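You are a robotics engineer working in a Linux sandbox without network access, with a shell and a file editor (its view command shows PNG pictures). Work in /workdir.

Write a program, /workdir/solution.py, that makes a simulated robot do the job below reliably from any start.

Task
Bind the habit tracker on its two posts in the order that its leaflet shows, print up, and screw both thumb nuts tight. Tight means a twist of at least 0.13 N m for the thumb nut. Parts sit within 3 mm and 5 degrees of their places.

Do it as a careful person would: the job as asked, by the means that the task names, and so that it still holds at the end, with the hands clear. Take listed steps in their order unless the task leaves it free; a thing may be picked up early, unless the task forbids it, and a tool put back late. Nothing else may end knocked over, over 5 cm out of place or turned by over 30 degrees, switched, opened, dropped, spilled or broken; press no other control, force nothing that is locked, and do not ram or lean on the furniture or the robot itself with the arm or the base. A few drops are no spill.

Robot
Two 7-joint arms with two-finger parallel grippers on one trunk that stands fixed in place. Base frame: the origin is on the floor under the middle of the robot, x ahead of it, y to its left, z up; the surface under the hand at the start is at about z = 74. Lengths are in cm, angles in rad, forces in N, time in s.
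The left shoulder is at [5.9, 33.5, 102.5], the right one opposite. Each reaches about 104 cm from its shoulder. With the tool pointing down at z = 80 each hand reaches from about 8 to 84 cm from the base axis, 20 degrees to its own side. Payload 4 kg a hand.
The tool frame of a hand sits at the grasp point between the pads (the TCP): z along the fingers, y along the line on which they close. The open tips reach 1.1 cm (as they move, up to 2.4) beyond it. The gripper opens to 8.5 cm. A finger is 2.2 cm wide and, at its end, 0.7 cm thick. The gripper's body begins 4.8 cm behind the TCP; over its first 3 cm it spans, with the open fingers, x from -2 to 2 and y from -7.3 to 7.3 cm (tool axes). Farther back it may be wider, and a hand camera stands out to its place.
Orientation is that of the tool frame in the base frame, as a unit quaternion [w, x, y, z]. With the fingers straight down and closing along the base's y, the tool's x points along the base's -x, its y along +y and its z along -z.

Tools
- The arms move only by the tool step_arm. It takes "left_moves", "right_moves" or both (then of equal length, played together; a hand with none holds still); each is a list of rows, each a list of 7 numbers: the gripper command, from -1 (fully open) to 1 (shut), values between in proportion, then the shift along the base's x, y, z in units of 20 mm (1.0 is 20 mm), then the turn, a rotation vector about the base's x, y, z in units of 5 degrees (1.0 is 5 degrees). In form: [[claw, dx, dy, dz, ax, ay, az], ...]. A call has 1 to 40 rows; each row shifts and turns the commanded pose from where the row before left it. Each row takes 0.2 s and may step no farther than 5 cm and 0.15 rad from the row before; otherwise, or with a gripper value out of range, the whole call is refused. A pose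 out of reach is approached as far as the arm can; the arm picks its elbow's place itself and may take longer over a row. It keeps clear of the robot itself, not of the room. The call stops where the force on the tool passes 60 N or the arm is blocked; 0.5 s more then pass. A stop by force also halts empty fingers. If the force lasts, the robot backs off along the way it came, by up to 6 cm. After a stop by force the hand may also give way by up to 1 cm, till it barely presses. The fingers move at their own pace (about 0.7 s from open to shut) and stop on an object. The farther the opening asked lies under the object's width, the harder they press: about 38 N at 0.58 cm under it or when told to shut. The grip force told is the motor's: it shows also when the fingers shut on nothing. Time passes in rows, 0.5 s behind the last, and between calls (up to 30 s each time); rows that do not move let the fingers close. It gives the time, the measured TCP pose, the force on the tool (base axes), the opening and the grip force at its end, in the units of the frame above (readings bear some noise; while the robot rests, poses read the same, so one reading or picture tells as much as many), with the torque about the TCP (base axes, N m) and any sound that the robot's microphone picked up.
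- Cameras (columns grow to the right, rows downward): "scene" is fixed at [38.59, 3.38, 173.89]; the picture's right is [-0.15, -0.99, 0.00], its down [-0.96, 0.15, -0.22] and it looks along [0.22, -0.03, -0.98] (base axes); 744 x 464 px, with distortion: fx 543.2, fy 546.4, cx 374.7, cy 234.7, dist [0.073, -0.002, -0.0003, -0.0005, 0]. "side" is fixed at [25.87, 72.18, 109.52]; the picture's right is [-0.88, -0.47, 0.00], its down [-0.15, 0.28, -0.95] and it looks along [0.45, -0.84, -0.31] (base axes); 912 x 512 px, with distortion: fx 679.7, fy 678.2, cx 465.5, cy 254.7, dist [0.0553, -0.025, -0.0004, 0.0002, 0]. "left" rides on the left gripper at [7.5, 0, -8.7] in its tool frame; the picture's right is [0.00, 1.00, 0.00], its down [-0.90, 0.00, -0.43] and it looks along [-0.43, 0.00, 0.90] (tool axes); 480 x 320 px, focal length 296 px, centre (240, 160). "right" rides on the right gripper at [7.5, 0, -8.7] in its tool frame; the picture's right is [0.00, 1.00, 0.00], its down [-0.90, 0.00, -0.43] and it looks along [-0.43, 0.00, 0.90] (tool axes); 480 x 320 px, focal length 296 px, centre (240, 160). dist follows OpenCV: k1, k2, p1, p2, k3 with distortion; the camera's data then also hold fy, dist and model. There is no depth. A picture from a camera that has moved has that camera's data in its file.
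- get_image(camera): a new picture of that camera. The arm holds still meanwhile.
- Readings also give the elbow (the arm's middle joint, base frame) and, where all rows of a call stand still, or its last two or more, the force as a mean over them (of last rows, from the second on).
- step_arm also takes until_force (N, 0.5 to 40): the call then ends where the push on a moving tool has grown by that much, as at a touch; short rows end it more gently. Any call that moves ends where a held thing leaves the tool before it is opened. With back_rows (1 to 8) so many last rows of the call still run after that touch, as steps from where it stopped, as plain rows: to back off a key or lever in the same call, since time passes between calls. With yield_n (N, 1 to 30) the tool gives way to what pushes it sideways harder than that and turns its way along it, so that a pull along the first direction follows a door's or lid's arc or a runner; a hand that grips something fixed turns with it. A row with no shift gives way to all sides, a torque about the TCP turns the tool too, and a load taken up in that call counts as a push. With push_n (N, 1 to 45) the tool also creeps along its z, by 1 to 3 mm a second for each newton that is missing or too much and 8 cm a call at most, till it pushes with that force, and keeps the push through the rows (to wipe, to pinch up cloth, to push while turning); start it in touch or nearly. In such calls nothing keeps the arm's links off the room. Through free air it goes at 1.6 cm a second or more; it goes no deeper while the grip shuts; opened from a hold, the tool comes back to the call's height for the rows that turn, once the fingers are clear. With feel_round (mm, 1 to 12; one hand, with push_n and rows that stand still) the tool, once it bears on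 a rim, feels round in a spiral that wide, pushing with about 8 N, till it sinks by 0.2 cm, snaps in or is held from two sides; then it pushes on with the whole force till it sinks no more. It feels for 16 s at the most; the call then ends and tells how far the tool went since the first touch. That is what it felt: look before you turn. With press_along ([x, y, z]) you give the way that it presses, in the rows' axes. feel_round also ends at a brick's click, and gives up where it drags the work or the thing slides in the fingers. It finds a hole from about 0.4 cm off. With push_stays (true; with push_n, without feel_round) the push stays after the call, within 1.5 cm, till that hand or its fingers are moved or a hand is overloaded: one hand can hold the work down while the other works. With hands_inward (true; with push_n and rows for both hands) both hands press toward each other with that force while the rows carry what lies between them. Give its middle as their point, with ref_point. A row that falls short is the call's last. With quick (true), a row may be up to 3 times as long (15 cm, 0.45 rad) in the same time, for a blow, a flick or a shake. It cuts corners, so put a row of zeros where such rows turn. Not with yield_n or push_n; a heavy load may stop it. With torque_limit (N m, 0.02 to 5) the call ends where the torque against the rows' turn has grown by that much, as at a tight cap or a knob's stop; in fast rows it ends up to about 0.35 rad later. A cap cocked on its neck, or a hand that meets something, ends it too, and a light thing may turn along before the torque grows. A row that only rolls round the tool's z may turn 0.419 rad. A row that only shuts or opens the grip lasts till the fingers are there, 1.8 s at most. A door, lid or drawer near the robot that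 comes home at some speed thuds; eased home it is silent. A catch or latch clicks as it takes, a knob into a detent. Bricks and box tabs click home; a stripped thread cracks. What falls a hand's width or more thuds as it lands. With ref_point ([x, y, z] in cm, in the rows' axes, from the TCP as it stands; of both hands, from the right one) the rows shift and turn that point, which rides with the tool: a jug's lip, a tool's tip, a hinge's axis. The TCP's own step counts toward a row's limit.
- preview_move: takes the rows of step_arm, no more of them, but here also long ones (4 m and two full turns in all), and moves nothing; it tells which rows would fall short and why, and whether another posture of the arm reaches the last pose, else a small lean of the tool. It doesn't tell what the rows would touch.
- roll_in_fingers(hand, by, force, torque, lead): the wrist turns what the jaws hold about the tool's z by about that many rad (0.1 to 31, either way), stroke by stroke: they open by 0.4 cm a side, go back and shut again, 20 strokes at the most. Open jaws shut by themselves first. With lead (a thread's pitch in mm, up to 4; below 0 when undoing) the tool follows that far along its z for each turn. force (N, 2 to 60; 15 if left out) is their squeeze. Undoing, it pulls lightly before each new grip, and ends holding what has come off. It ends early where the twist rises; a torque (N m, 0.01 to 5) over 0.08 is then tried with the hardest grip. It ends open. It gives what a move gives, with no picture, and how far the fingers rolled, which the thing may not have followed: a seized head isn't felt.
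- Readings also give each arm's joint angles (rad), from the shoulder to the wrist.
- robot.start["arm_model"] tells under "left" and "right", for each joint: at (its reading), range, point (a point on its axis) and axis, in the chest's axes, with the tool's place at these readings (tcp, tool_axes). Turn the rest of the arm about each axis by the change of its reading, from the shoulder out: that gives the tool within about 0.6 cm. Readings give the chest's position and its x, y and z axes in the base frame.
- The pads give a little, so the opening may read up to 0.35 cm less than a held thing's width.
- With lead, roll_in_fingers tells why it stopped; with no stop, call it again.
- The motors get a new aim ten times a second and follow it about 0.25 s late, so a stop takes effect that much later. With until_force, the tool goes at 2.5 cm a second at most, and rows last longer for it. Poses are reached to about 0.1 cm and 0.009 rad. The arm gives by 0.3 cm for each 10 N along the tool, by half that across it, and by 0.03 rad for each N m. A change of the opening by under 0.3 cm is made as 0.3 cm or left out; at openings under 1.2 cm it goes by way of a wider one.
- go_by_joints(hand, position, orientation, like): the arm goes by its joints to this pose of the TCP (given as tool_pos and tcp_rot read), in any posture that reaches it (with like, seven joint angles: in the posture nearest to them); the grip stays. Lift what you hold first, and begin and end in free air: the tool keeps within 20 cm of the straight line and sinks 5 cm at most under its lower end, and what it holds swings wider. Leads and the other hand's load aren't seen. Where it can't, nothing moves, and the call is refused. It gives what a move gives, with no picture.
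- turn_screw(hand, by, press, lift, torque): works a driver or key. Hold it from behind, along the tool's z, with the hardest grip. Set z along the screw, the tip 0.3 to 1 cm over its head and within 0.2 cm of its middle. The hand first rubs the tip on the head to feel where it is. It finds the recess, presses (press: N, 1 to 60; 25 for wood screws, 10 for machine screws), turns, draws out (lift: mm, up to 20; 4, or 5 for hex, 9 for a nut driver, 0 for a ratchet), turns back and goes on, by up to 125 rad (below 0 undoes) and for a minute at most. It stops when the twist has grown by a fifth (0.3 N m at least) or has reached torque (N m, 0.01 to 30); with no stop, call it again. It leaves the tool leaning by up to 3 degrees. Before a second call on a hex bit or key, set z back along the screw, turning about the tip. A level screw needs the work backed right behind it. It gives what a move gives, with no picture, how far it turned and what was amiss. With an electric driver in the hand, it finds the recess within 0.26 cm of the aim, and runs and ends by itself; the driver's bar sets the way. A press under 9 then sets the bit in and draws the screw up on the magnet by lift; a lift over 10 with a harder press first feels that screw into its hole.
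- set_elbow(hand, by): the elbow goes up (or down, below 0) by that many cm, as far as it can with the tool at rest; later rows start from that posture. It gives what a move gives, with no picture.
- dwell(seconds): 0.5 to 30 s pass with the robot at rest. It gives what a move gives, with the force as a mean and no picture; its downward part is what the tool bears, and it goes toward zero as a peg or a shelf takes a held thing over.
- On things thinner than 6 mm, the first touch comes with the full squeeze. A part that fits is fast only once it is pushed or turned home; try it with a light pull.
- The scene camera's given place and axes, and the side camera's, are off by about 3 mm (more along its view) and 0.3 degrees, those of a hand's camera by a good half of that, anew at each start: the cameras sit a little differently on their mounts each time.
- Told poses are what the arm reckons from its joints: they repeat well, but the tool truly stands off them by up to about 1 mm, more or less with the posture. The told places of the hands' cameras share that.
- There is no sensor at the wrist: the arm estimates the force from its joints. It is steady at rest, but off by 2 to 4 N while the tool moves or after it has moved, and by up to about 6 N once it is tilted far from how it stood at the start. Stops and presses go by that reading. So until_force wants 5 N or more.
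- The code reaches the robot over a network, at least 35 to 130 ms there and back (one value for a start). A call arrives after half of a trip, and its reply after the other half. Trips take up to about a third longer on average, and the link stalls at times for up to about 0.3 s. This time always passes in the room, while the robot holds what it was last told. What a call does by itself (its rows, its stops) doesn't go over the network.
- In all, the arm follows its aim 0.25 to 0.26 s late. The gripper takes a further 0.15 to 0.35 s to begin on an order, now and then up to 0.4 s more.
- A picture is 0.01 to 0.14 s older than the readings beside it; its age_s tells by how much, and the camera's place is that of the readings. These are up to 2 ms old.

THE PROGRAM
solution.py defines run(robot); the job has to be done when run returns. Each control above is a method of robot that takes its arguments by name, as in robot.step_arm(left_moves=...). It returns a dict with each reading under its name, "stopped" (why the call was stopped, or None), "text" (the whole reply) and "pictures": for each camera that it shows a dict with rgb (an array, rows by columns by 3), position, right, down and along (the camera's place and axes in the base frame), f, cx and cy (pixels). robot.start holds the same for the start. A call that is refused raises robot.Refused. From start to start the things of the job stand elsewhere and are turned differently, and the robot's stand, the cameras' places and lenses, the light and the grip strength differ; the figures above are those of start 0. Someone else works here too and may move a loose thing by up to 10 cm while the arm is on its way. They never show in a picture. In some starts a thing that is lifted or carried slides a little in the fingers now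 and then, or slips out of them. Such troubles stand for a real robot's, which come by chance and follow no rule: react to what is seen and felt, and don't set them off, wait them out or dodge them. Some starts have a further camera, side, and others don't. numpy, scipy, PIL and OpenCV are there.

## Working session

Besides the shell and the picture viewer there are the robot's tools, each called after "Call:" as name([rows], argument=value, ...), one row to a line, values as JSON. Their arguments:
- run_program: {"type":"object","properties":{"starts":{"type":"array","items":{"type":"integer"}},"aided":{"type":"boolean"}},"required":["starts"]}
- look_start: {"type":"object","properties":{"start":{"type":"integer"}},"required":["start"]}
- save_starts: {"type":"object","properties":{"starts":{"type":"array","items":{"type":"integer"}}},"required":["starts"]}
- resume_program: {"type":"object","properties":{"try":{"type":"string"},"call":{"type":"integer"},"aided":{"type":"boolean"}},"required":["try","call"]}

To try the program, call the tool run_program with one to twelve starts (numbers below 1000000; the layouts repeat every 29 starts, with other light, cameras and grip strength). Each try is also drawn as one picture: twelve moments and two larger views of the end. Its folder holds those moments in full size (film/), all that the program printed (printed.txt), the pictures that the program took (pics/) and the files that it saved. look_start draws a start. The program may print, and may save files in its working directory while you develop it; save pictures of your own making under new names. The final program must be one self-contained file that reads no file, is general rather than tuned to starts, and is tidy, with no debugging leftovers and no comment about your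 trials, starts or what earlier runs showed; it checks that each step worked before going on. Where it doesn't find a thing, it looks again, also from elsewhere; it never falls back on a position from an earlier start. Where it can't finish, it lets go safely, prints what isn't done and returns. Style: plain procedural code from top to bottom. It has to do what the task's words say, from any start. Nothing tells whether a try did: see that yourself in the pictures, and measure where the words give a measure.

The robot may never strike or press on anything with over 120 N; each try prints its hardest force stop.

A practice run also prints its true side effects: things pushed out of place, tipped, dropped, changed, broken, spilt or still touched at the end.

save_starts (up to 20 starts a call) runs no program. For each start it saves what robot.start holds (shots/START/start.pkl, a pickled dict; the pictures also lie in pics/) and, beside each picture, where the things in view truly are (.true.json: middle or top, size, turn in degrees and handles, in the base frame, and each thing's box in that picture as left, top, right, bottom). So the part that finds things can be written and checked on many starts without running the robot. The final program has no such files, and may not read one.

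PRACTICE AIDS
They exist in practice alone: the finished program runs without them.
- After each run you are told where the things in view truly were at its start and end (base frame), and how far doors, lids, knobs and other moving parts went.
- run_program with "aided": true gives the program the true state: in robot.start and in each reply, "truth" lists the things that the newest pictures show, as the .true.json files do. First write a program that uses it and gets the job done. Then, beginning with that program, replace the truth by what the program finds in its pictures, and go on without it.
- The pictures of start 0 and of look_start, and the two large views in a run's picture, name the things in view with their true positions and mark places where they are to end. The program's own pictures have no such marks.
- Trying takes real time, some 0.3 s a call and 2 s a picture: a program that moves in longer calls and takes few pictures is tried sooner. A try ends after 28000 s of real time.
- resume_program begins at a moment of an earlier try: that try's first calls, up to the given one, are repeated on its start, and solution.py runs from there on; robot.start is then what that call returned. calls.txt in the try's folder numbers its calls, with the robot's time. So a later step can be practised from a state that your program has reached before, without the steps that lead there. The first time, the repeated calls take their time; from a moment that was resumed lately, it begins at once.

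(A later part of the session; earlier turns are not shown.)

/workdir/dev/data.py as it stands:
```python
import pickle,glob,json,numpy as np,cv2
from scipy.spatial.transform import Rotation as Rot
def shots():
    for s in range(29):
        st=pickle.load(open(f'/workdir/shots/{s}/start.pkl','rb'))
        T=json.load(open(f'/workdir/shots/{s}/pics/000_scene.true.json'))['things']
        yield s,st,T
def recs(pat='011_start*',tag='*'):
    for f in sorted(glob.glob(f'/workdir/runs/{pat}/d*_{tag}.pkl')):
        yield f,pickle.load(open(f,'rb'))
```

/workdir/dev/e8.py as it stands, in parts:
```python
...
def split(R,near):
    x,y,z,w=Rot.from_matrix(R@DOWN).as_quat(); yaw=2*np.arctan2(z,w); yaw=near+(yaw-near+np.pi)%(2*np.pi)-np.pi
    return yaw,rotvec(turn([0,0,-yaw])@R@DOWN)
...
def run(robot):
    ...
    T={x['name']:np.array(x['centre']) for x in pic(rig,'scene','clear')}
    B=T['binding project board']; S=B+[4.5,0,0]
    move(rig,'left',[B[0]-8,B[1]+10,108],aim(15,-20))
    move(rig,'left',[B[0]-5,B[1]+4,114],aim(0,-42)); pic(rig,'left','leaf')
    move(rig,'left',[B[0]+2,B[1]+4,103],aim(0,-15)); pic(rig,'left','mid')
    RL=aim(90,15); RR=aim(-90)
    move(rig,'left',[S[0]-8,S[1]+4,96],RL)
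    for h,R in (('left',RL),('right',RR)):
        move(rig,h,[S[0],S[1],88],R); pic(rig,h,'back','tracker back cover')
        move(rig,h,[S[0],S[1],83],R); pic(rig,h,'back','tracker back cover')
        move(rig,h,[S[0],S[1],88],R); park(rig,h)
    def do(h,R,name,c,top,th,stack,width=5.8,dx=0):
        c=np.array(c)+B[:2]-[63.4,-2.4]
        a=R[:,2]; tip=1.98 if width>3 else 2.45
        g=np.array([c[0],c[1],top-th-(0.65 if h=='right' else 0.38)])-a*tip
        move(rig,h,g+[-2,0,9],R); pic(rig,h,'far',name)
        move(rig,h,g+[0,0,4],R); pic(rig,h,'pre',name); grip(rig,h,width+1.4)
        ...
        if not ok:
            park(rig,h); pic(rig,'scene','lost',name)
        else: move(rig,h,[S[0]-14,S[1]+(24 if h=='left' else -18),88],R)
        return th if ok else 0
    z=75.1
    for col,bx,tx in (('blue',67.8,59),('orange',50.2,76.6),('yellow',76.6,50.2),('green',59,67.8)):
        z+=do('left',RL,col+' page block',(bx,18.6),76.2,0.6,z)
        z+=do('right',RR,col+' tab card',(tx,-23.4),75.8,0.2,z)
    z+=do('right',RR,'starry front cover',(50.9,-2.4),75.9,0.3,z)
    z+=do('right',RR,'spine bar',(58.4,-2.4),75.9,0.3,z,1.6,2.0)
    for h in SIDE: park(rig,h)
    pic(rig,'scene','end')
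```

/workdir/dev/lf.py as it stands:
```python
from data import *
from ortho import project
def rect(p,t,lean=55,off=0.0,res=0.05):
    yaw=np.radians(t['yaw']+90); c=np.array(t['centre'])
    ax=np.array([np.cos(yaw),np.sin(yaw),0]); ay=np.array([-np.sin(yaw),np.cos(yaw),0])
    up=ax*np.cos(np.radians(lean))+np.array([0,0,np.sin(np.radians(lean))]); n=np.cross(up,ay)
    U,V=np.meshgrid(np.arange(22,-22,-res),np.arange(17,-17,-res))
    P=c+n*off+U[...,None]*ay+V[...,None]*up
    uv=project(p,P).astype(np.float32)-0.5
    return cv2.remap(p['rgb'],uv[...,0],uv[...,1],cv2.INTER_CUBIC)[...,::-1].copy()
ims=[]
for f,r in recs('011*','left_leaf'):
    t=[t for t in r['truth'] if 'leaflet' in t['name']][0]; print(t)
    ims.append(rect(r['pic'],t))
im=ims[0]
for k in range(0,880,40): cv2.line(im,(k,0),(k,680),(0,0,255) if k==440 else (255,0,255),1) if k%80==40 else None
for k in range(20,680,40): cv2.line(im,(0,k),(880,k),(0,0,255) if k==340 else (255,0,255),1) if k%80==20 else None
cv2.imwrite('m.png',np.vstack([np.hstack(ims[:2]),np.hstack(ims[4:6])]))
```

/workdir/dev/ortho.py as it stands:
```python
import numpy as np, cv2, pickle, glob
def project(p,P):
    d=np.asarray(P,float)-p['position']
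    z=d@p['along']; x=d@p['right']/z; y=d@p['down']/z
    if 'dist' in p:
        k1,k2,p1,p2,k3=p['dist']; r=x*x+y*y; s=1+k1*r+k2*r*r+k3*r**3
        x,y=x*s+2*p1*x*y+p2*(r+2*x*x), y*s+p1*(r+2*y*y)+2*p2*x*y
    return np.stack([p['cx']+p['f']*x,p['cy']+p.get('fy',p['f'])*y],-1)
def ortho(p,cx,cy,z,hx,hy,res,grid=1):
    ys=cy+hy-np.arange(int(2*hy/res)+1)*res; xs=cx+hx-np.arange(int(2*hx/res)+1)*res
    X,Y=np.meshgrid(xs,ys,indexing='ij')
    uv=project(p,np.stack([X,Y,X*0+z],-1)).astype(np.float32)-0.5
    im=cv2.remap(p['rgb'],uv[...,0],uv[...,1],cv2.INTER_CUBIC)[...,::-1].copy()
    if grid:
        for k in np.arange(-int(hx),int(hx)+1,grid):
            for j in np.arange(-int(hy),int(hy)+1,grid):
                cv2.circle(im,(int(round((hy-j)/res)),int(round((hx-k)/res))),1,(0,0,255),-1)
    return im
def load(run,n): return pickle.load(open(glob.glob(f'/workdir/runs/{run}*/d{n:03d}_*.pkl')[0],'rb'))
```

View /workdir/dev/m.png

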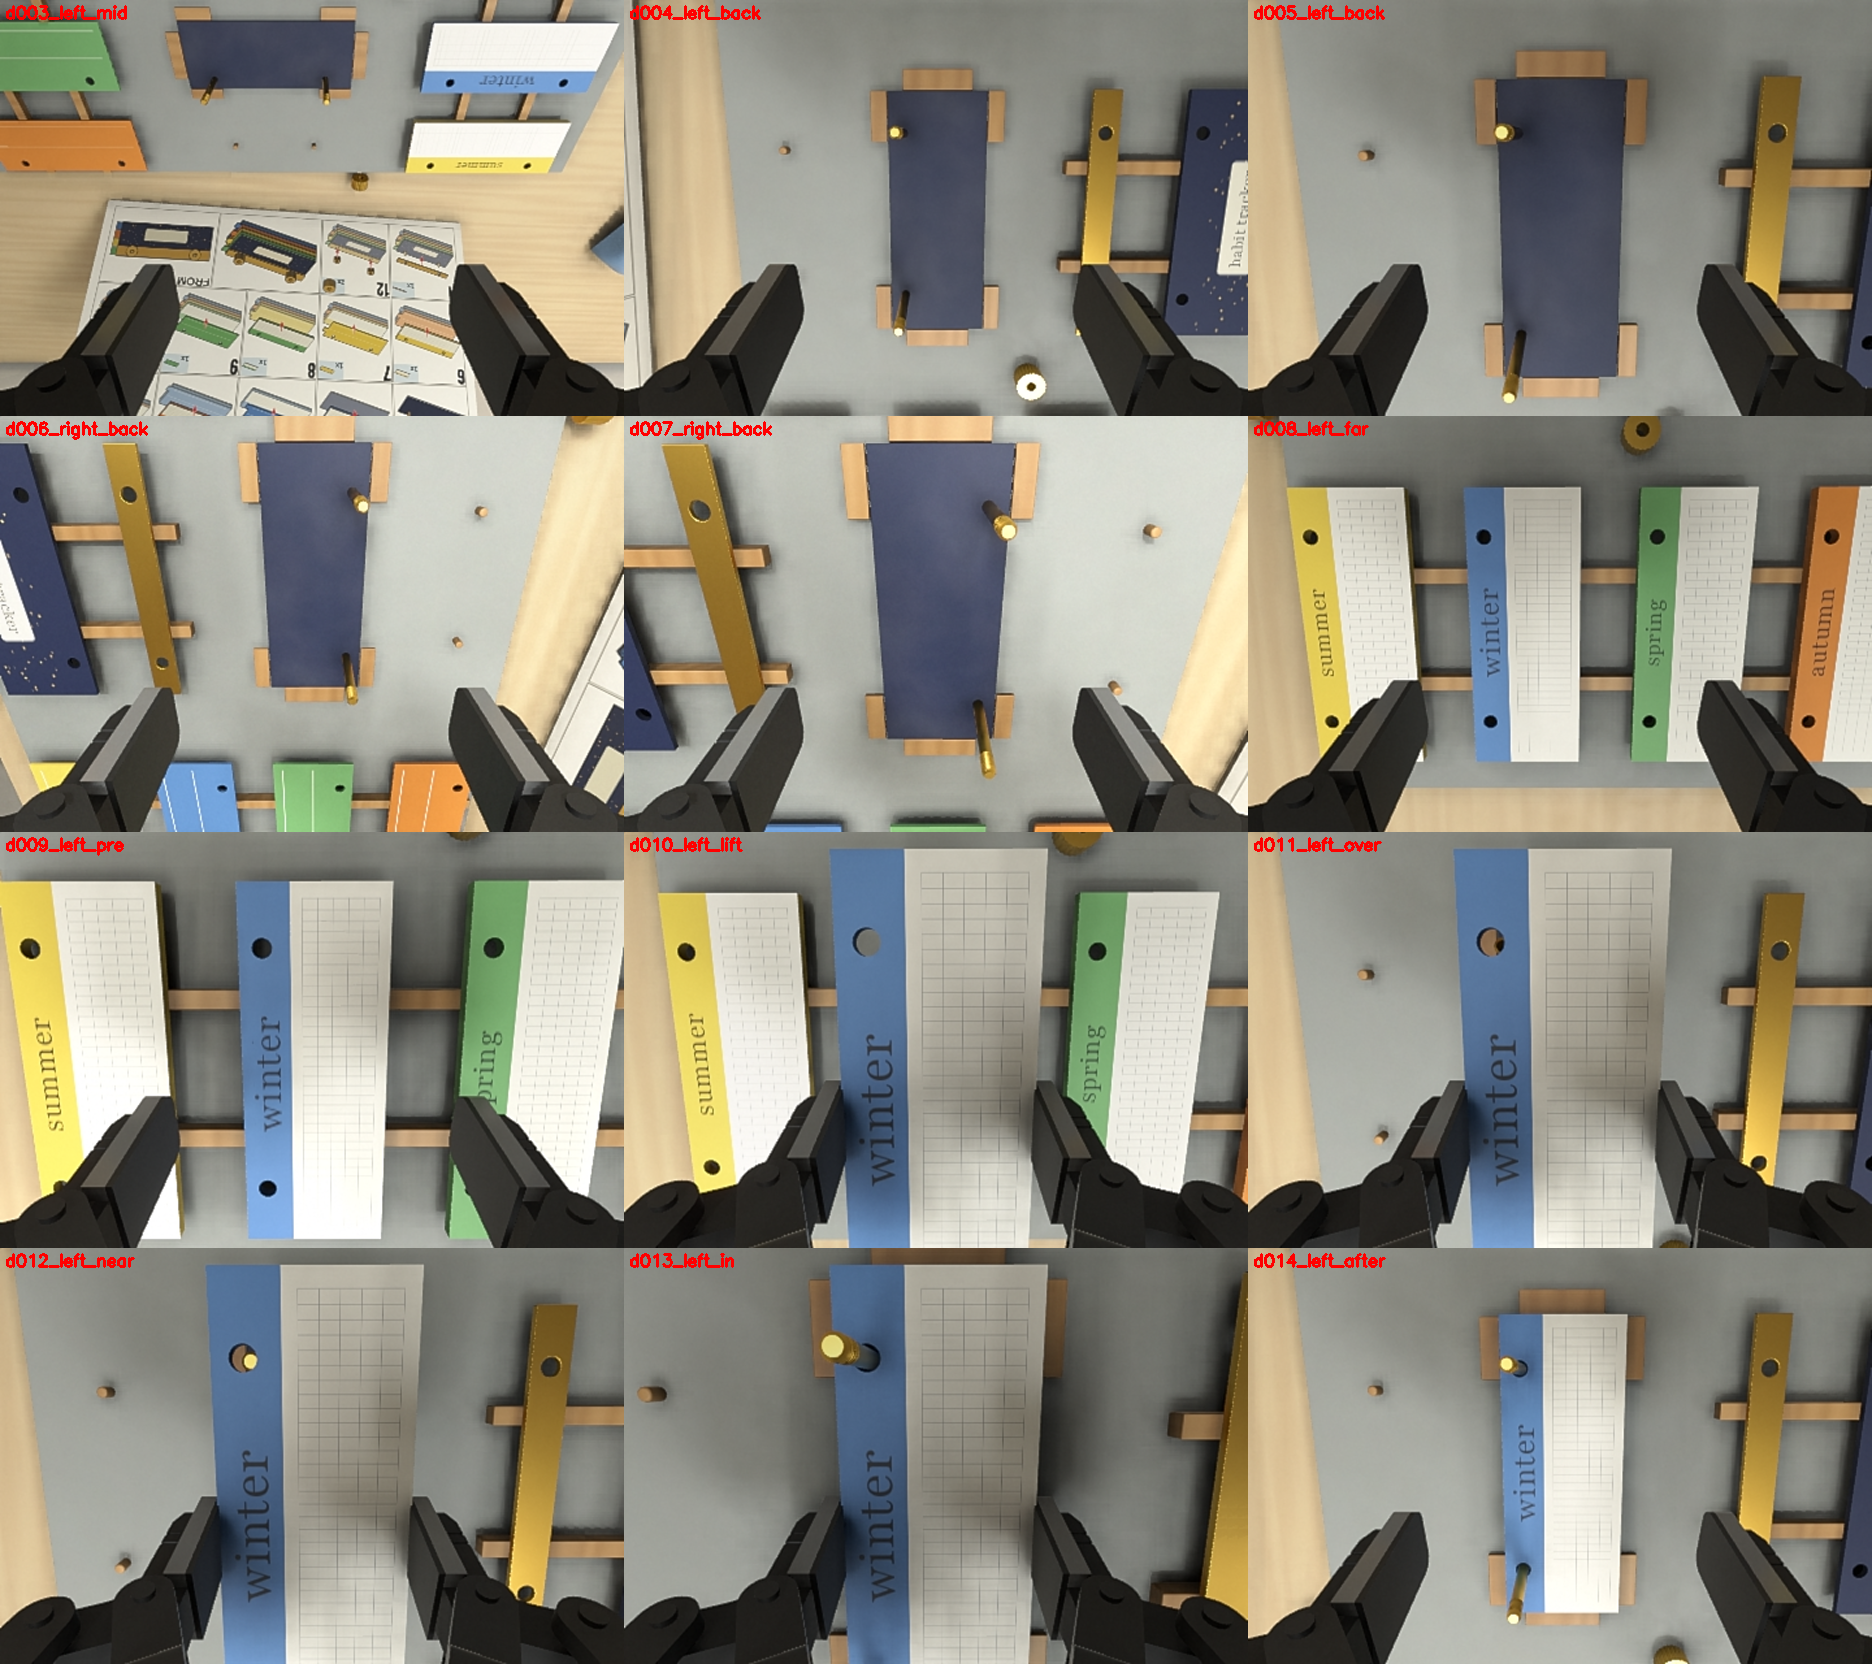

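```bash
cd /workdir/dev; python - <<'E'
from data import *
import os
L={}
for s,st,T in shots():
    for c in ('scene','side','left','right'):
        f=f'/workdir/shots/{s}/pics/000_{c}.true.json'
        if os.path.exists(f):
            for t in json.load(open(f))['things']:
                if 'leaflet' in t['name']: L[s]=t
print(len(L))
for s in L: print(s,L[s]['centre'],L[s]['size'],L[s]['yaw'],end=' | ')
pickle.dump(L,open('leaf.pkl','wb'))
E
sed -i "s/t=\[t for t in r\['truth'\] if 'leaflet' in t\['name'\]\]\[0\]; print(t)/t=pickle.load(open('leaf.pkl','rb')).get(int(f.split('start')[1].split('\/')[0]))\n    if t is None: continue/; s/ims\[4:6\]/ims[2:4]/" lf.py; python lf.py && echo ok
```

```text
1
26 [85.8, -7.7, 87.3] [42.0, 19.3, 26.5] -88.0 | Traceback (most recent call last):
  File "/workdir/dev/lf.py", line 19, in <module>
    cv2.imwrite('m.png',np.vstack([np.hstack(ims[:2]),np.hstack(ims[2:4])]))
                                                      ~~~~~~~~~^^^^^^^^^^
    return _nx.concatenate(arrs, 1, dtype=dtype, casting=casting)
           ~~~~~~~~~~~~~~~^^^^^^^^^^^^^^^^^^^^^^^^^^^^^^^^^^^^^^^
ValueError: need at least one array to concatenate
```

```bash
cd /workdir/dev; python - <<'E'
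from data import *
L=pickle.load(open('leaf.pkl','rb'))
for f,r in recs('0*','*'):
    for t in r.get('truth') or []:
        if 'leaflet' in t['name']: L[int(f.split('start')[1].split('/')[0])]=t
for s in L: print(s,L[s]['centre'],L[s]['size'],L[s]['yaw'],end=' | ')
pickle.dump(L,open('leaf.pkl','wb'))
E
python lf.py && echo ok
```

```text
26 [85.8, -7.7, 87.3] [42.0, 19.3, 26.5] -88.0 | 0 [94.7, 6.3, 87.3] [42.0, 19.3, 26.5] -95.0 | 4 [89.6, -0.5, 87.3] [42.0, 19.3, 26.5] -90.0 | 1 [95.2, -9.5, 87.3] [42.0, 19.3, 26.5] -96.0 | 12 [96.6, -8.8, 87.3] [42.0, 19.3, 26.5] -93.0 | 2 [94.5, -2.7, 87.3] [42.0, 19.3, 26.5] -95.0 | 25 [95.9, -2.2, 87.3] [42.0, 19.3, 26.5] -95.0 | 9 [91.3, -2.0, 87.3] [42.0, 19.3, 26.5] -94.0 | ok
```

View /workdir/dev/m.png

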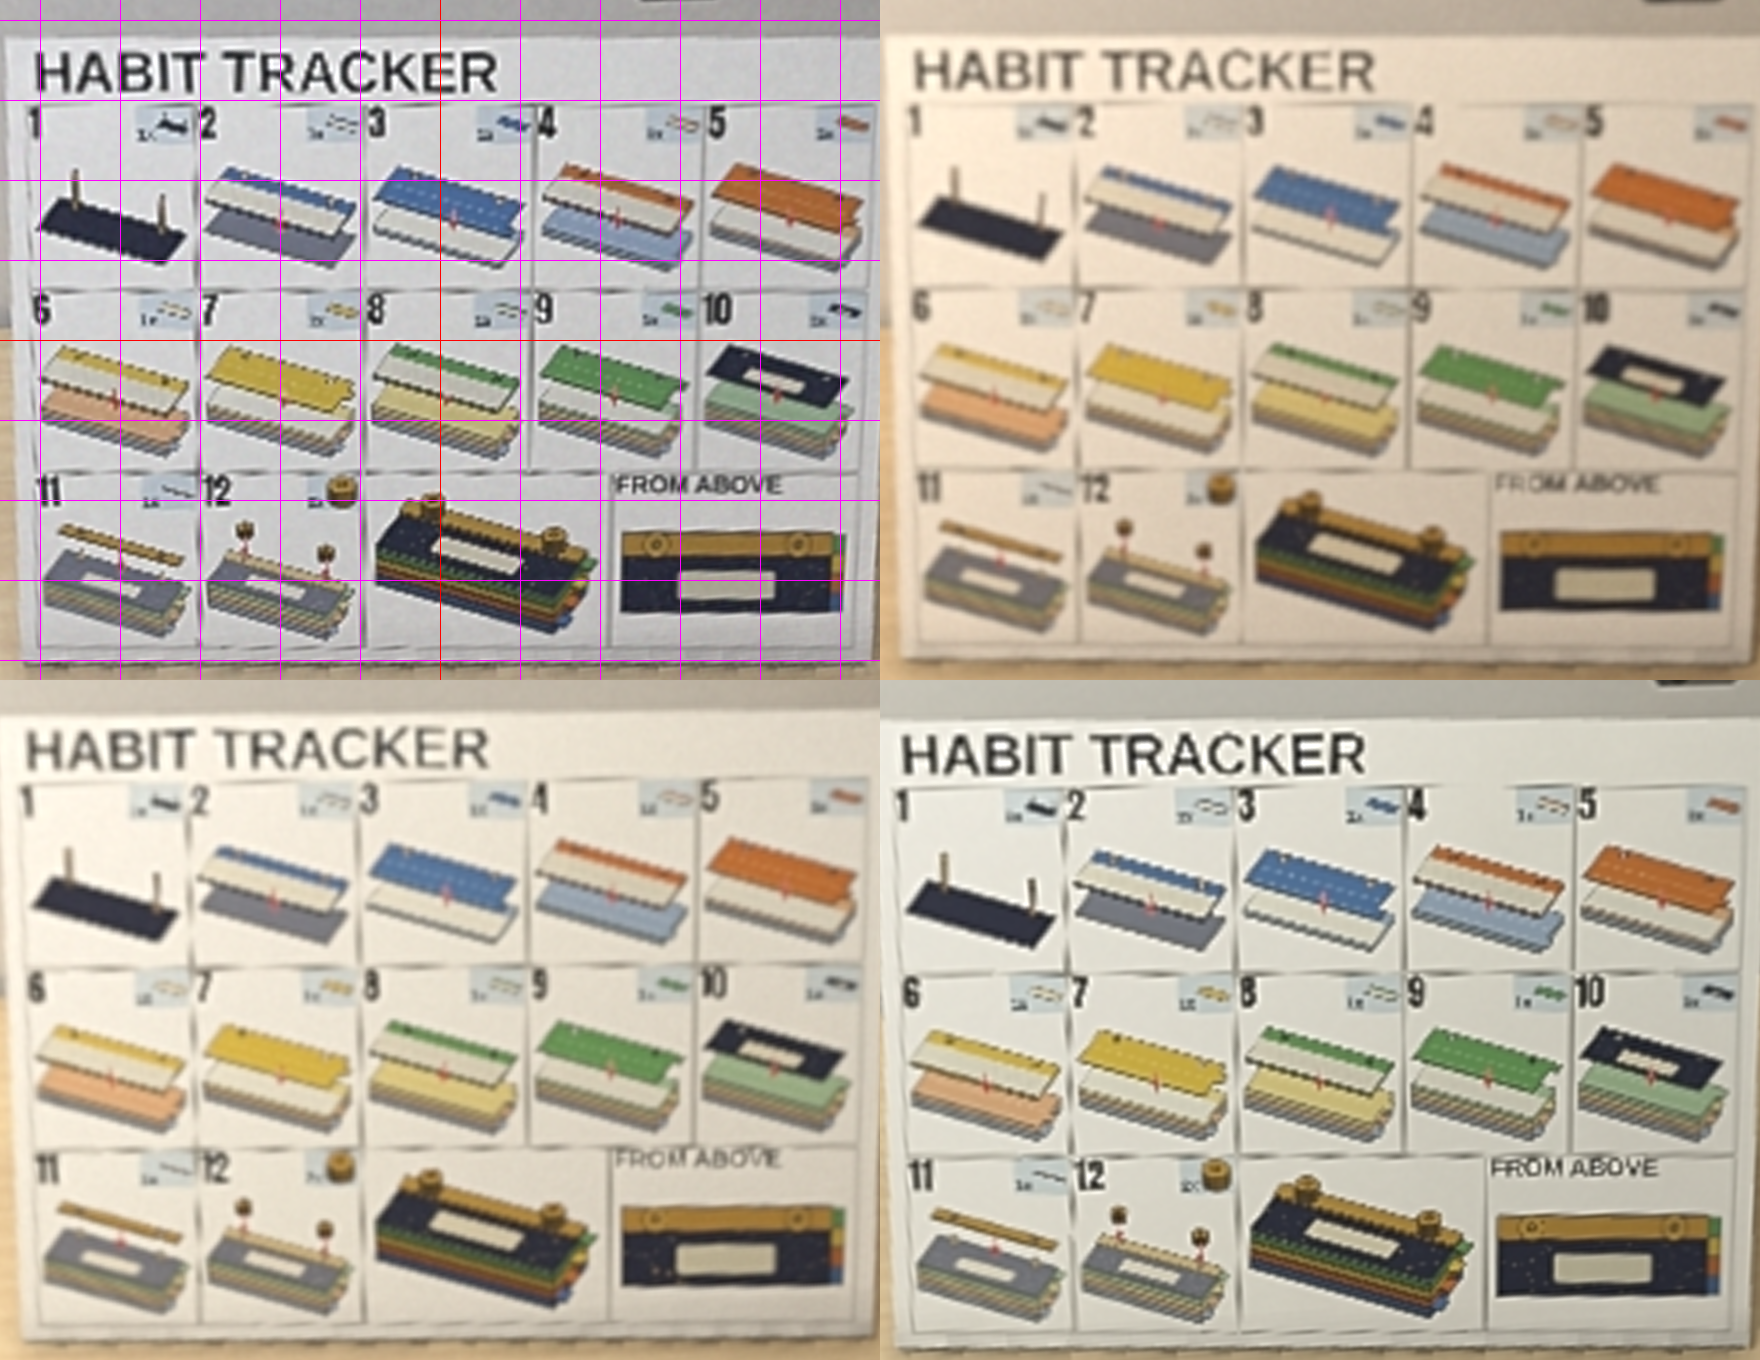

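```bash
cd /workdir/dev
cat > p1.py <<'E'
"""Bind the habit tracker on its two posts in the leaflet's order and tighten both thumb nuts.

Lengths are in cm and poses are 4 x 4 matrices in the base frame. A sheet's frame lies in the
middle of its upper face, with x toward its holes; a nut's frame lies in its middle, with z along
its thread.
"""
from types import SimpleNamespace

import cv2
import numpy as np
from scipy.optimize import least_squares, linear_sum_assignment
from scipy.spatial.transform import Rotation

LENGTH, HOLE_SPAN, HOLE_RADIUS, BAND = 14.8, 10.0, 0.4, 2.0
POST_HEIGHT, POST_RADIUS, POST_TIP_RADIUS = 4.8, 0.25, 0.17
NUT_RADIUS, NUT_HEIGHT, NUT_BORE = 0.9, 1.2, 0.26
BOARD_HEIGHT, RAIL_HEIGHT = 0.8, 0.8
PAD_WIDTH, PAD_THICKNESS, FULL_GAP = 2.2, 0.7, 8.5

BACK, FRONT, SPINE = "back cover", "front cover", "spine bar"
SEASONS = ("blue", "green", "yellow", "orange")
SHEETS = {
    BACK: SimpleNamespace(colour="navy", width=5.8, thickness=0.3, holes=2.0),
    FRONT: SimpleNamespace(colour="navy", width=5.8, thickness=0.3, holes=2.0),
    SPINE: SimpleNamespace(colour="brass", width=1.6, thickness=0.3, holes=0.0),
    **{f"{c} page block": SimpleNamespace(colour=c, width=5.8, thickness=0.6, holes=2.0) for c in SEASONS},
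    **{f"{c} tab card": SimpleNamespace(colour=c, width=5.8, thickness=0.2, holes=2.0) for c in SEASONS},
}


# ---------------------------------------------------------------- geometry

def shift(x=0.0, y=0.0, z=0.0):
    pose = np.eye(4)
    pose[:3, 3] = x, y, z
    return pose


def turn(x=0.0, y=0.0, z=0.0):
    """The pose of a rotation vector, given in degrees."""
    pose = np.eye(4)
    pose[:3, :3] = Rotation.from_rotvec([x, y, z], degrees=True).as_matrix()
    return pose


def nudges(steps):
    """Poses from rows of a shift and a rotation vector in degrees."""
    steps = np.atleast_2d(steps)
    poses = np.tile(np.eye(4), (len(steps), 1, 1))
    poses[:, :3, :3] = Rotation.from_rotvec(steps[:, 3:], degrees=True).as_matrix()
    poses[:, :3, 3] = steps[:, :3]
    return poses


def place(pose, points):
    """Points of a frame in the base frame; with many poses, one set of points for each."""
    return np.atleast_2d(points) @ np.swapaxes(pose[..., :3, :3], -1, -2) + pose[..., None, :3, 3]


def between(first, second):
    """The second pose as seen from the first."""
    return np.linalg.inv(first) @ second


def heading(pose):
    return np.degrees(np.arctan2(pose[1, 0], pose[0, 0]))


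def tilt(pose):
    return np.degrees(np.arccos(np.clip(pose[..., 2, 2], -1, 1)))


def levelled(pose):
    return shift(*pose[:3, 3]) @ turn(z=heading(pose))


def lattice(xs, ys, zs=0.0):
    return np.stack(np.meshgrid(xs, ys, zs, indexing="ij"), -1).reshape(-1, 3).astype(float)


def line(start, end, count):
    """Edge points along a line, each row a point and its tangent."""
    start, end = np.array(start, float), np.array(end, float)
    points = start + np.outer((np.arange(count) + 0.5) / count, end - start)
    return np.c_[points, np.tile((end - start) / np.linalg.norm(end - start), (count, 1))]


def circle(middle, radius, count):
    """Edge points round a level circle, each row a point and its tangent."""
    angles = np.arange(count) * 2 * np.pi / count
    cos, sin = np.cos(angles), np.sin(angles)
    return np.c_[np.c_[cos, sin, 0 * cos] * radius + middle, -sin, cos, 0 * cos]


def tip_reach(gap):
    """How far the fingertips stand out beyond the tool point at this opening."""
    return np.interp(gap, [0, 1.8, 2.6, 4, 5.84, 6.64, 7.5, 8.5], [2.42, 2.45, 2.42, 2.28, 1.98, 1.78, 1.52, 1.1])


# ---------------------------------------------------------------- pictures

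def ramp(values, zero, one):
    return np.clip((values - zero) / (one - zero), 0, 1)


def colour_maps(rgb):
    """How much each pixel looks like each material, after balancing on the picture's greys."""
    pixels = rgb[::3, ::3].reshape(-1, 3) + 1
    gain, level = np.ones(3, np.float32), 160.0
    for limit in (0.3, 0.2, 0.12):
        balanced = pixels * gain
        grey = pixels[(np.ptp(balanced, axis=1) < limit * balanced.max(1)) & (abs(pixels.max(1) - 158) < 88)]
        if len(grey) > 200:
            gain = 1 / np.median(grey / grey.mean(1, keepdims=True), axis=0)
            level = np.median(grey)
    smooth = cv2.GaussianBlur(rgb, (0, 0), 0.7)
    hue, saturation, value = cv2.split(cv2.cvtColor((smooth * gain / level).astype(np.float32), cv2.COLOR_RGB2HSV))

    def hues(low, high, soft):
        return ramp(hue, low - soft, low) * ramp(hue, high + soft, high)

    lit = ramp(value, 0.25, 0.4)
    glare = ramp(smooth.max(2), 225, 245) * ramp(hue, 39, 44)
    return {
        "blue": hues(205, 221, 6) * ramp(saturation, 0.16, 0.3) * ramp(value, 0.4, 0.6),
        "navy": hues(226, 250, 6) * ramp(saturation, 0.1, 0.2) * ramp(value, 1.05, 0.85) * ramp(value, 0.15, 0.3),
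        "green": hues(95, 145, 20) * ramp(saturation, 0.1, 0.2) * lit,
        "yellow": hues(46, 68, 5) * ramp(saturation, 0.17, 0.32) * lit,
        "orange": hues(18, 32, 5) * ramp(saturation, 0.38, 0.5) * lit,
        "brass": hues(36, 68, 5) * ramp(saturation + 0.2 * glare, 0.34, 0.46) * ramp(value, 0.15, 0.3),
        "white": ramp(saturation, 0.22, 0.14) * ramp(value, 0.8, 1.4),
        "plain": ramp(saturation, 0.2, 0.1) * lit,
    }


def make_view(picture):
    rgb = picture["rgb"].astype(np.float32)
    return SimpleNamespace(
        rgb=rgb, maps=colour_maps(rgb), hidden=np.zeros(rgb.shape[:2], np.uint8),
        position=np.array(picture["position"], float),
        axes=np.array([picture["right"], picture["down"], picture["along"]], float),
        focal=np.array([picture["f"], picture.get("fy", picture["f"])]),
        centre=np.array([picture["cx"], picture["cy"]]) - 0.5, distortion=picture.get("dist"))


def project(view, points):
    local = (points - view.position) @ view.axes.T
    flat = np.clip(local[..., :2] / np.maximum(local[..., 2:], 0.1), -3, 3)
    if view.distortion is not None:
        k1, k2, p1, p2, k3 = view.distortion
        square = np.minimum((flat ** 2).sum(-1, keepdims=True), 1.5)
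        skew = np.array([p2, p1])
        radial = 1 + square * (k1 + square * (k2 + square * k3))
        flat = flat * (radial + 2 * (flat @ skew)[..., None]) + square * skew
    return flat * view.focal + view.centre


def sample(image, pixels, outside=0.0):
    """Values of an image at a table of pixel places."""
    return cv2.remap(image, pixels.astype(np.float32), None, cv2.INTER_LINEAR, borderValue=(outside,) * 3)


def visible(view, pixels):
    return sample(view.hidden, pixels, 1) == 0


def hide(view, points):
    """Leave whatever lies within the outline of these points out of all measuring."""
    outline = cv2.convexHull(np.round(project(view, points)).astype(np.int32))
    cv2.fillConvexPoly(view.hidden, outline, 1)


def hide_fingers(view, tool, gap):
    tip = tip_reach(gap)
    for side in (-1, 1):
        pad = lattice([-1.15, 1.15], side * (gap / 2 + np.array([-0.05, 0.85])), [tip + 0.08, tip - 3.8])
        back = lattice([-1.0, 1.0], side * (gap / 2 + 2.0), [tip - 1.5, tip - 3.8])
        links = lattice([-1.7, 1.7], side * np.array([gap / 2 - 0.1, gap / 2 + 4.2]), [tip - 3.3, tip - 7])
        hide(view, place(tool, np.r_[pad, back]))
        hide(view, place(tool, links))


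# ---------------------------------------------------------------- fitting models to pictures

def colour_score(view, terms, poses):
    """For each pose, the weighted sum of the colours found at the model's points."""
    total = np.zeros(len(poses))
    for colour, weight, points in terms:
        known = np.where(view.hidden, np.float32(0.3), view.maps[colour])
        for first in range(0, len(poses), 8000):
            pixels = project(view, place(poses[first:first + 8000], points))
            total[first:first + 8000] += weight * sample(known, pixels, 0.3).mean(1)
    return total


def colour_search(view, terms, poses, spread, rounds=10):
    """Breed the best of these poses with ever smaller nudges; gives the winner and its score."""
    random = np.random.default_rng(0)
    lean = tilt(poses[0])
    for shrink in np.geomspace(1, 0.15, rounds):
        scores = colour_score(view, terms, poses) - 0.002 * abs(tilt(poses) - lean)
        order = np.argsort(-scores)[:25]
        best, score = poses[order], scores[order[0]]
        steps = random.normal(size=(20 * len(best), 6)) * spread * shrink
        young = np.tile(best, (20, 1, 1)) @ nudges(steps * [1, 1, 0, 1, 1, 1])
        sight = view.position - young[:, :3, 3]
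        young[:, :3, 3] += sight / np.linalg.norm(sight, axis=1, keepdims=True) * steps[:, 2:3]
        poses = np.r_[best, young]
    return best[0], score


def find_edges(view, edges, pose, reach):
    """The strongest colour step across each edge point: its place, its normal, and whether it counts."""
    at = project(view, place(pose, edges[:, :3]))
    along = project(view, place(pose, edges[:, :3] + 0.01 * edges[:, 3:6])) - at
    along /= np.linalg.norm(along, axis=1, keepdims=True) + 1e-9
    normal = along[:, ::-1] * [1, -1]
    steps = np.arange(-reach - 1, reach + 1.1, 0.5)
    across = at[:, None] + steps[:, None] * normal[:, None]
    profile = sum(sample(view.rgb, across + aside * along[:, None]) for aside in (-1, 0, 1)) / 3
    strength = np.linalg.norm(profile[:, 2:] - profile[:, :-2], axis=2)
    inner = strength[:, 1:-1]
    peaks = inner * (inner >= strength[:, :-2]) * (inner >= strength[:, 2:])
    best = np.argmax(peaks * np.exp(-0.7 * (steps[2:-2] / reach) ** 2), axis=1)
    before, peak, after = (strength[np.arange(len(at)), best + i] for i in range(3))
    offset = steps[best + 2] + 0.25 * np.clip((after - before) / np.maximum(2 * peak - before - after, 1e-6), -1, 1)
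    seen = visible(view, across[:, [0, -1]]).all(1)
    return at + offset[:, None] * normal, normal, seen, np.minimum(peaks[np.arange(len(at)), best] / 20, 1)


def fit_edges(view, edges, pose, freedom, reaches=(5, 3, 2)):
    """Move a model, by about its freedom, till its edges lie on those of the picture.

    Gives the pose and the share of the visible edge points that were met.
    """
    step, freedom = np.zeros(6), np.array(freedom, float)
    for reach in reaches:
        found, normal, seen, strength = find_edges(view, edges, pose @ nudges(step * freedom)[0], reach)

        def misses(trial):
            return ((project(view, place(pose @ nudges(trial * freedom)[0], edges[:, :3])) - found) * normal).sum(1)

        step = least_squares(lambda trial: np.r_[misses(trial) * seen * strength, 0.3 * trial], step,
                             loss="soft_l1" if reach == reaches[0] else "cauchy", f_scale=0.4, max_nfev=25).x
    met = seen & (strength > 0.3) & (abs(misses(step)) < 1)
    return pose @ nudges(step * freedom)[0], met.sum() / max(seen.sum(), len(edges) / 3)


def spots(view, colour, middle, radius, pitch):
    """The points of a level grid round a middle at which the picture shows this colour."""
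    steps = np.arange(-radius, radius + pitch / 2, pitch)
    points = (lattice(steps, steps) + middle).reshape(len(steps), len(steps), 3)
    pixels = project(view, points)
    return points[(sample(view.maps[colour], pixels) > 0.4) & visible(view, pixels)]


def turned_at(points, headings):
    """A level pose for each of these points with each of these headings."""
    steps = np.zeros((len(points), len(headings), 6))
    steps[..., :3] = points[:, None]
    steps[..., 5] = headings
    return nudges(steps.reshape(-1, 6))


# ---------------------------------------------------------------- the sheets

def coloured_strip(name):
    """From where to where, across it, a sheet has its colour."""
    half = SHEETS[name].width / 2
    return (half - BAND if "block" in name else -half), half


def sheet_terms(name, margin):
    """Where a sheet shows its colour and where, a margin outside it, that colour ends."""
    sheet = SHEETS[name]
    low, high = coloured_strip(name)
    margin = min(margin, (high - low) / 3)
    along, across = np.linspace(-6.9, 6.9, 10), np.linspace(low + 0.4, high - 0.4, 5)

    def rim(out):
        ends = [-LENGTH / 2 - out, LENGTH / 2 + out]
        return np.r_[lattice([low - out, high + out], along), lattice(across, ends)]

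    terms = [(sheet.colour, 0.7, rim(-margin)), (sheet.colour, -0.7, rim(margin))]
    label = lattice([-1.6, -1.1, -0.6], np.linspace(-2.6, 2.6, 4))
    if "block" in name:
        page = lattice([-2.2, -1.0, 0.2], along[::2] + 0.7)
        return terms + [("white", 0.3, page), (sheet.colour, -0.4, page), ("white", -0.1, lattice(high + 1.0, along))]
    if name == SPINE:
        return terms + [("brass", 0.3, lattice(0, along)), ("white", -0.3, lattice([-1.9, 1.9], along))]
    if name == FRONT:
        return terms + [("white", 0.3, label), ("navy", -0.3, label)]
    return terms + [(sheet.colour, 0.3, label)]


def hole_places(name):
    return lattice(SHEETS[name].holes, [-HOLE_SPAN / 2, HOLE_SPAN / 2])


def sheet_edges(name):
    half, end = SHEETS[name].width / 2, LENGTH / 2
    edges = [line([x, -end, 0], [x, end, 0], 36) for x in {-half, *coloured_strip(name)}]
    edges += [line([-half, y, 0], [half, y, 0], 16) for y in (-end, end)]
    if name != BACK:
        edges += [circle(hole, HOLE_RADIUS, 16) for hole in hole_places(name)]
    return np.concatenate(edges)


def hole_contrast(view, name, pose):
    """How plainly the picture shows holes where this pose puts them."""
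    holes = hole_places(name)
    inside = np.concatenate([circle(hole, 0.2, 8)[:, :3] for hole in holes])
    around = np.concatenate([circle(hole, 0.65, 8)[:, :3] for hole in holes])
    pixels = project(view, place(pose, np.r_[inside, around])).reshape(2, -1, 2)
    colours = sample(view.rgb, pixels)
    change = np.linalg.norm(colours[0] - colours[1], axis=1) / (np.linalg.norm(colours[1], axis=1) + 20)
    return (change * visible(view, pixels).all(0)).mean()


def spot_sheet(view, name, middle, radius):
    """The likeliest level pose of a sheet round this middle, and its score."""
    points = spots(view, SHEETS[name].colour, middle, radius, 0.8)
    if len(points) == 0:
        return None, 0.0
    seeds = turned_at(points, np.arange(0, 360, 15)) @ shift(-np.mean(coloured_strip(name)))
    pose, _ = colour_search(view, sheet_terms(name, 0.7), seeds, [0.5, 0.5, 0, 0, 0, 5], 6)
    return colour_search(view, sheet_terms(name, 0.35), pose[None], [0.3, 0.3, 0, 0, 0, 2], 6)


def measure_sheet(view, name, guess):
    """The pose of a sheet that lies near the guess, however it is tilted, and how well it fits."""
    pose, _ = colour_search(view, sheet_terms(name, 0.5), guess[None], [0.5, 0.5, 1.0, 8, 5, 3], 12)
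    pose, score = colour_search(view, sheet_terms(name, 0.15), pose[None], [0.15, 0.15, 0.3, 4, 2, 1], 12)
    fits = [fit_edges(view, sheet_edges(name), start, [0.5, 0.5, 0.5, 5, 5, 3]) for start in (guess, pose)]
    pose, share = max(fits, key=lambda fit: fit[1])
    return pose, share, score
E
cat > t1.py <<'E'
from data import *
from p1 import *
import time
NAMES={'tracker back cover':BACK,'starry front cover':FRONT}
def tpose(t):
    n=NAMES.get(t['name'],t['name']); c=np.array(t['centre'],float); c[2]=t['foot_top_z'][1]-(4.8 if n==BACK else 0)
    return n,shift(*c)@turn(z=t['yaw']+90)@shift(0,0.44 if 'tab' in n else 0,0)
if __name__=='__main__':
  L=[(f,r['pic'],r['truth']) for f,r in recs('011*','scene_clear')]+[(s,st['pictures']['scene'],T) for s,st,T in shots()]
  for f,p,T in L:
    v=make_view(p); out=[]; t0=time.time()
    for t in T:
        if NAMES.get(t['name'],t['name']) not in SHEETS: continue
        n,P=tpose(t)
        pose,sc=spot_sheet(v,n,np.array([65,0,75.8]),48)
        d=between(P,pose); e=np.linalg.norm(d[:2,3]); h=abs(heading(d))
        out.append('%s%.2f'%(''.join(w[0] for w in n.split())[:2],sc)+('!!' if e>1.2 or 6<h<174 else '^' if h>174 and not('tab' in n or n in(SPINE,BACK)) else ''))
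    print(str(f)[-28:-20] if isinstance(f,str) else f,' '.join(out),'%.1f'%(time.time()-t0))
E
python t1.py
```

```text
_start1/ bp0.98 bt0.97 op0.96 ot0.96 yp0.99 yt0.94 gp0.99 gt0.96 fc0.95 sb0.80!! bc0.82 1.2
start12/ bp0.94 bt0.88 op0.97 ot0.93 yp0.95 yt0.83 gp0.97 gt0.87 fc0.94 sb0.96 bc1.00!! 1.1
_start2/ bp0.99 bt0.96 op0.90 ot0.97 yp0.95 yt0.88 gp0.99 gt0.95 fc0.95 sb0.96 bc1.00!! 1.1
start25/ bp0.97 bt0.91 op0.85 ot0.95 yp0.96 yt0.87 gp0.98 gt0.90 fc0.96 sb0.92 bc0.74 1.1
start26/ bp0.93 bt0.94 op0.90 ot0.97 yp0.91 yt0.81 gp0.94 gt0.93 fc0.95 sb0.79 bc0.76 1.1
_start9/ bp0.98 bt0.90 op0.94 ot0.94 yp0.99 yt0.77 gp0.98 gt0.88 fc0.93 sb0.86 bc0.71 1.1
0 bp0.98 bt0.77 op0.82 ot0.95 yp0.99 yt0.88 gp0.98 gt0.92 fc0.91 sb0.97 bc0.75 1.1
1 bp0.98 bt0.81 op0.94 ot0.96 yp1.00 yt0.56!! gp0.98 gt0.96 fc0.97 sb0.78!! 1.0
2 bp0.99 bt0.96 op0.94 ot0.97 yp0.93 yt0.86 gp0.99 gt0.95 fc0.87 sb0.99 bc1.00!! 1.0
3 bp0.97!! bt0.80!! op0.97!! ot0.95!! yp0.96!! yt0.91!! gp0.97!! gt0.91!! fc0.87!! sb0.96!! bc0.76 1.1
4 bp0.99 bt0.58!! op0.78 ot0.96 yp0.99 yt0.77 gp0.48!! gt0.79 fc0.92 sb0.96 bc1.00!! 1.1
5 bp0.82 bt0.54!! op0.78 ot0.95 yp0.99 yt0.58!! gp0.46!! gt0.90 fc0.87 sb0.96 bc1.00!! 1.1
6 bp0.97 bt0.67 op0.59 ot0.96 yp0.96 yt0.79 gp0.68 gt0.91 fc0.85 sb0.97 bc1.00!! 1.2
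7 bp0.73 bt0.50!! op0.95 ot0.90 yp0.99 yt0.79 gp0.97 gt0.84 fc0.93 sb0.73!! bc1.00!! 1.1
8 bp0.98 bt0.53!! op0.94 ot0.96 yp0.99 yt0.86 gp0.98 gt0.88 fc0.90 sb0.97 bc1.00!! 1.1
9 bp0.48!! bt0.57!! op0.79 ot0.93 yp0.60!! yt0.73 gp0.50!! gt0.80 fc0.88 sb0.88 bc0.69 1.1
10 bp0.96 bt0.95 op0.52!! ot0.95 yp0.98 yt0.84 gp0.51!! gt0.92 fc0.92 sb0.95 bc0.77 1.3
11 bp0.98 bt0.72 op0.97 ot0.96 yp0.96 yt0.68 gp0.98 gt0.92 fc0.83 sb0.97 bc1.00!! 1.1
12 bp0.95 bt0.90 op0.80 ot0.92 yp0.95 yt0.73 gp0.97 gt0.87 fc0.82 sb0.95 bc0.99!! 1.2
13 bp0.98 bt0.81 op0.86 ot0.96 yp0.98 yt0.85 gp0.94 gt0.89 fc0.83 sb0.97 bc1.00!! 1.2
14 bp0.97 bt0.55!! op0.93 ot0.74!! yp0.97 yt0.77 gp0.85 gt0.71!! fc0.82 sb0.91!! bc0.70!! 1.1
15 bp0.97 bt0.87 op0.97 ot0.93 yp0.99 yt0.88 gp0.98 gt0.88 fc0.89 sb0.94 bc0.99!! 1.3
16 bp0.99 bt0.54!! op0.93 ot0.96 yp1.00 yt0.62 gp0.98 gt0.85 fc0.90 sb0.76 bc0.79 1.2
17 bp0.95 bt0.91 op0.89 ot0.97 yp0.95 yt0.78 gp0.96 gt0.93 fc0.91 sb0.98 bc0.77 1.1
18 bp0.98 bt0.84 op0.89 ot0.96 yp0.99 yt0.91 gp0.99 gt0.91 fc0.91 sb0.81 bc1.00!! 1.2
19 bp0.98 bt0.89 op0.92 ot0.94 yp0.98 yt0.80 gp0.99 gt0.90 fc0.89 sb0.97 bc0.99!! 1.2
20 bp0.74 bt0.77 op0.91 ot0.92 yp0.72!! yt0.76 gp0.62 gt0.82 fc0.85 sb0.94 bc0.71 1.1
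21 bp0.99 bt0.52!! op0.98 ot0.95 yp0.99 yt0.82 gp0.72 gt0.85 fc0.87 sb0.98 bc1.00!! 1.1
22 bp0.66!! bt0.72!! op0.62!! ot0.75 yp0.70!! yt0.46!! gp0.27!! gt0.38 fc0.66 sb0.65 bc0.97 2.7
23 bp0.98 bt0.97 op0.87 ot0.96 yp0.98 yt0.84 gp0.98 gt0.94 fc0.93 sb0.97 bc1.00!! 1.1
24 bp0.98 bt0.52!! op0.94 ot0.79 yp0.99 yt0.57 gp0.73 gt0.58 fc0.88 sb0.92 bc1.00!! 1.1
25 bp0.81 bt0.53!! op0.56 ot0.94 yp0.98 yt0.72 gp0.50!! gt0.81 fc0.90 sb0.94 bc0.71 1.2
26 bp0.93 bt0.94 op0.92 ot0.97 yp0.88 yt0.80 gp0.94 gt0.93 fc0.92 sb0.92 bc0.73 1.1
27 bp0.98 bt0.96 op0.73 ot0.95 yp0.97 yt0.57!! gp0.98 gt0.92 fc0.84 sb0.98 bc1.00!! 1.0
28 bp0.67!! bt0.70!! op0.59!! ot0.68 yp0.52!! yt0.49 gp0.24!! gt0.34 fc0.64 sb0.70!! bc0.94!! 2.6
```

```bash
cd /workdir/dev; python - <<'E'
from t1 import *
L={s:(st,T) for s,st,T in shots()}
ims=[]
for s in (3,22,28,7):
    st,T=L[s]; p=st['pictures']['scene']; v=make_view(p); im=p['rgb'][...,::-1].copy()
    for t in T:
        if NAMES.get(t['name'],t['name']) not in SHEETS: continue
        n,P=tpose(t)
        pose,sc=spot_sheet(v,n,np.array([65,0,75.8]),48)
        if n in(BACK,SPINE,FRONT): print(s,n,pose[:3,3].round(1),P[:3,3],round(heading(pose)))
        w=SHEETS[n].width/2
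        cv2.polylines(im,[project(v,place(pose,[[w,7.4,0],[w,-7.4,0],[-w,-7.4,0],[-w,7.4,0]])).round().astype(np.int32)],True,(0,0,255))
    c=np.zeros((480,800,3),np.uint8); h,w=min(480,im.shape[0]),min(800,im.shape[1]); c[:h,:w]=im[:h,:w]; ims.append(c); print(im.shape,p['position'])
cv2.imwrite('m.png',np.vstack([np.hstack(ims[:2]),np.hstack(ims[2:])]))
E
```

```text
3 front cover [52.  -1.6 75.8] [50.9 -2.4 75.9] 0
3 spine bar [59.3 -1.6 75.8] [58.4 -2.4 75.9] 0
3 back cover [68.7 -1.6 75.8] [67.9 -2.4 75.1] 0
(464, 744, 3) [ 34.08  -6.5  174.01]
22 front cover [50.4 -2.8 75.8] [50.9 -2.4 75.9] 0
22 spine bar [57.9 -2.9 75.8] [58.4 -2.4 75.9] -179
22 back cover [67.1 -2.9 75.8] [67.9 -2.4 75.1] -179
(464, 744, 3) [ 39.96  -7.18 175.2 ]
28 front cover [50.7 -2.1 75.8] [50.9 -2.4 75.9] 0
28 spine bar [ 52.  -22.9  75.8] [58.4 -2.4 75.9] 1
28 back cover [50.7 -2.1 75.8] [67.9 -2.4 75.1] -180
(464, 744, 3) [ 47.95  -6.77 174.91]
7 front cover [46.3 -2.9 75.8] [45.9 -2.4 75.9] 0
7 spine bar [ 43.3 -24.2  75.8] [53.4 -2.4 75.9] 1
7 back cover [46.2 -2.8 75.8] [62.9 -2.4 75.1] -180
(464, 744, 3) [ 24.74  10.76 171.11]
```

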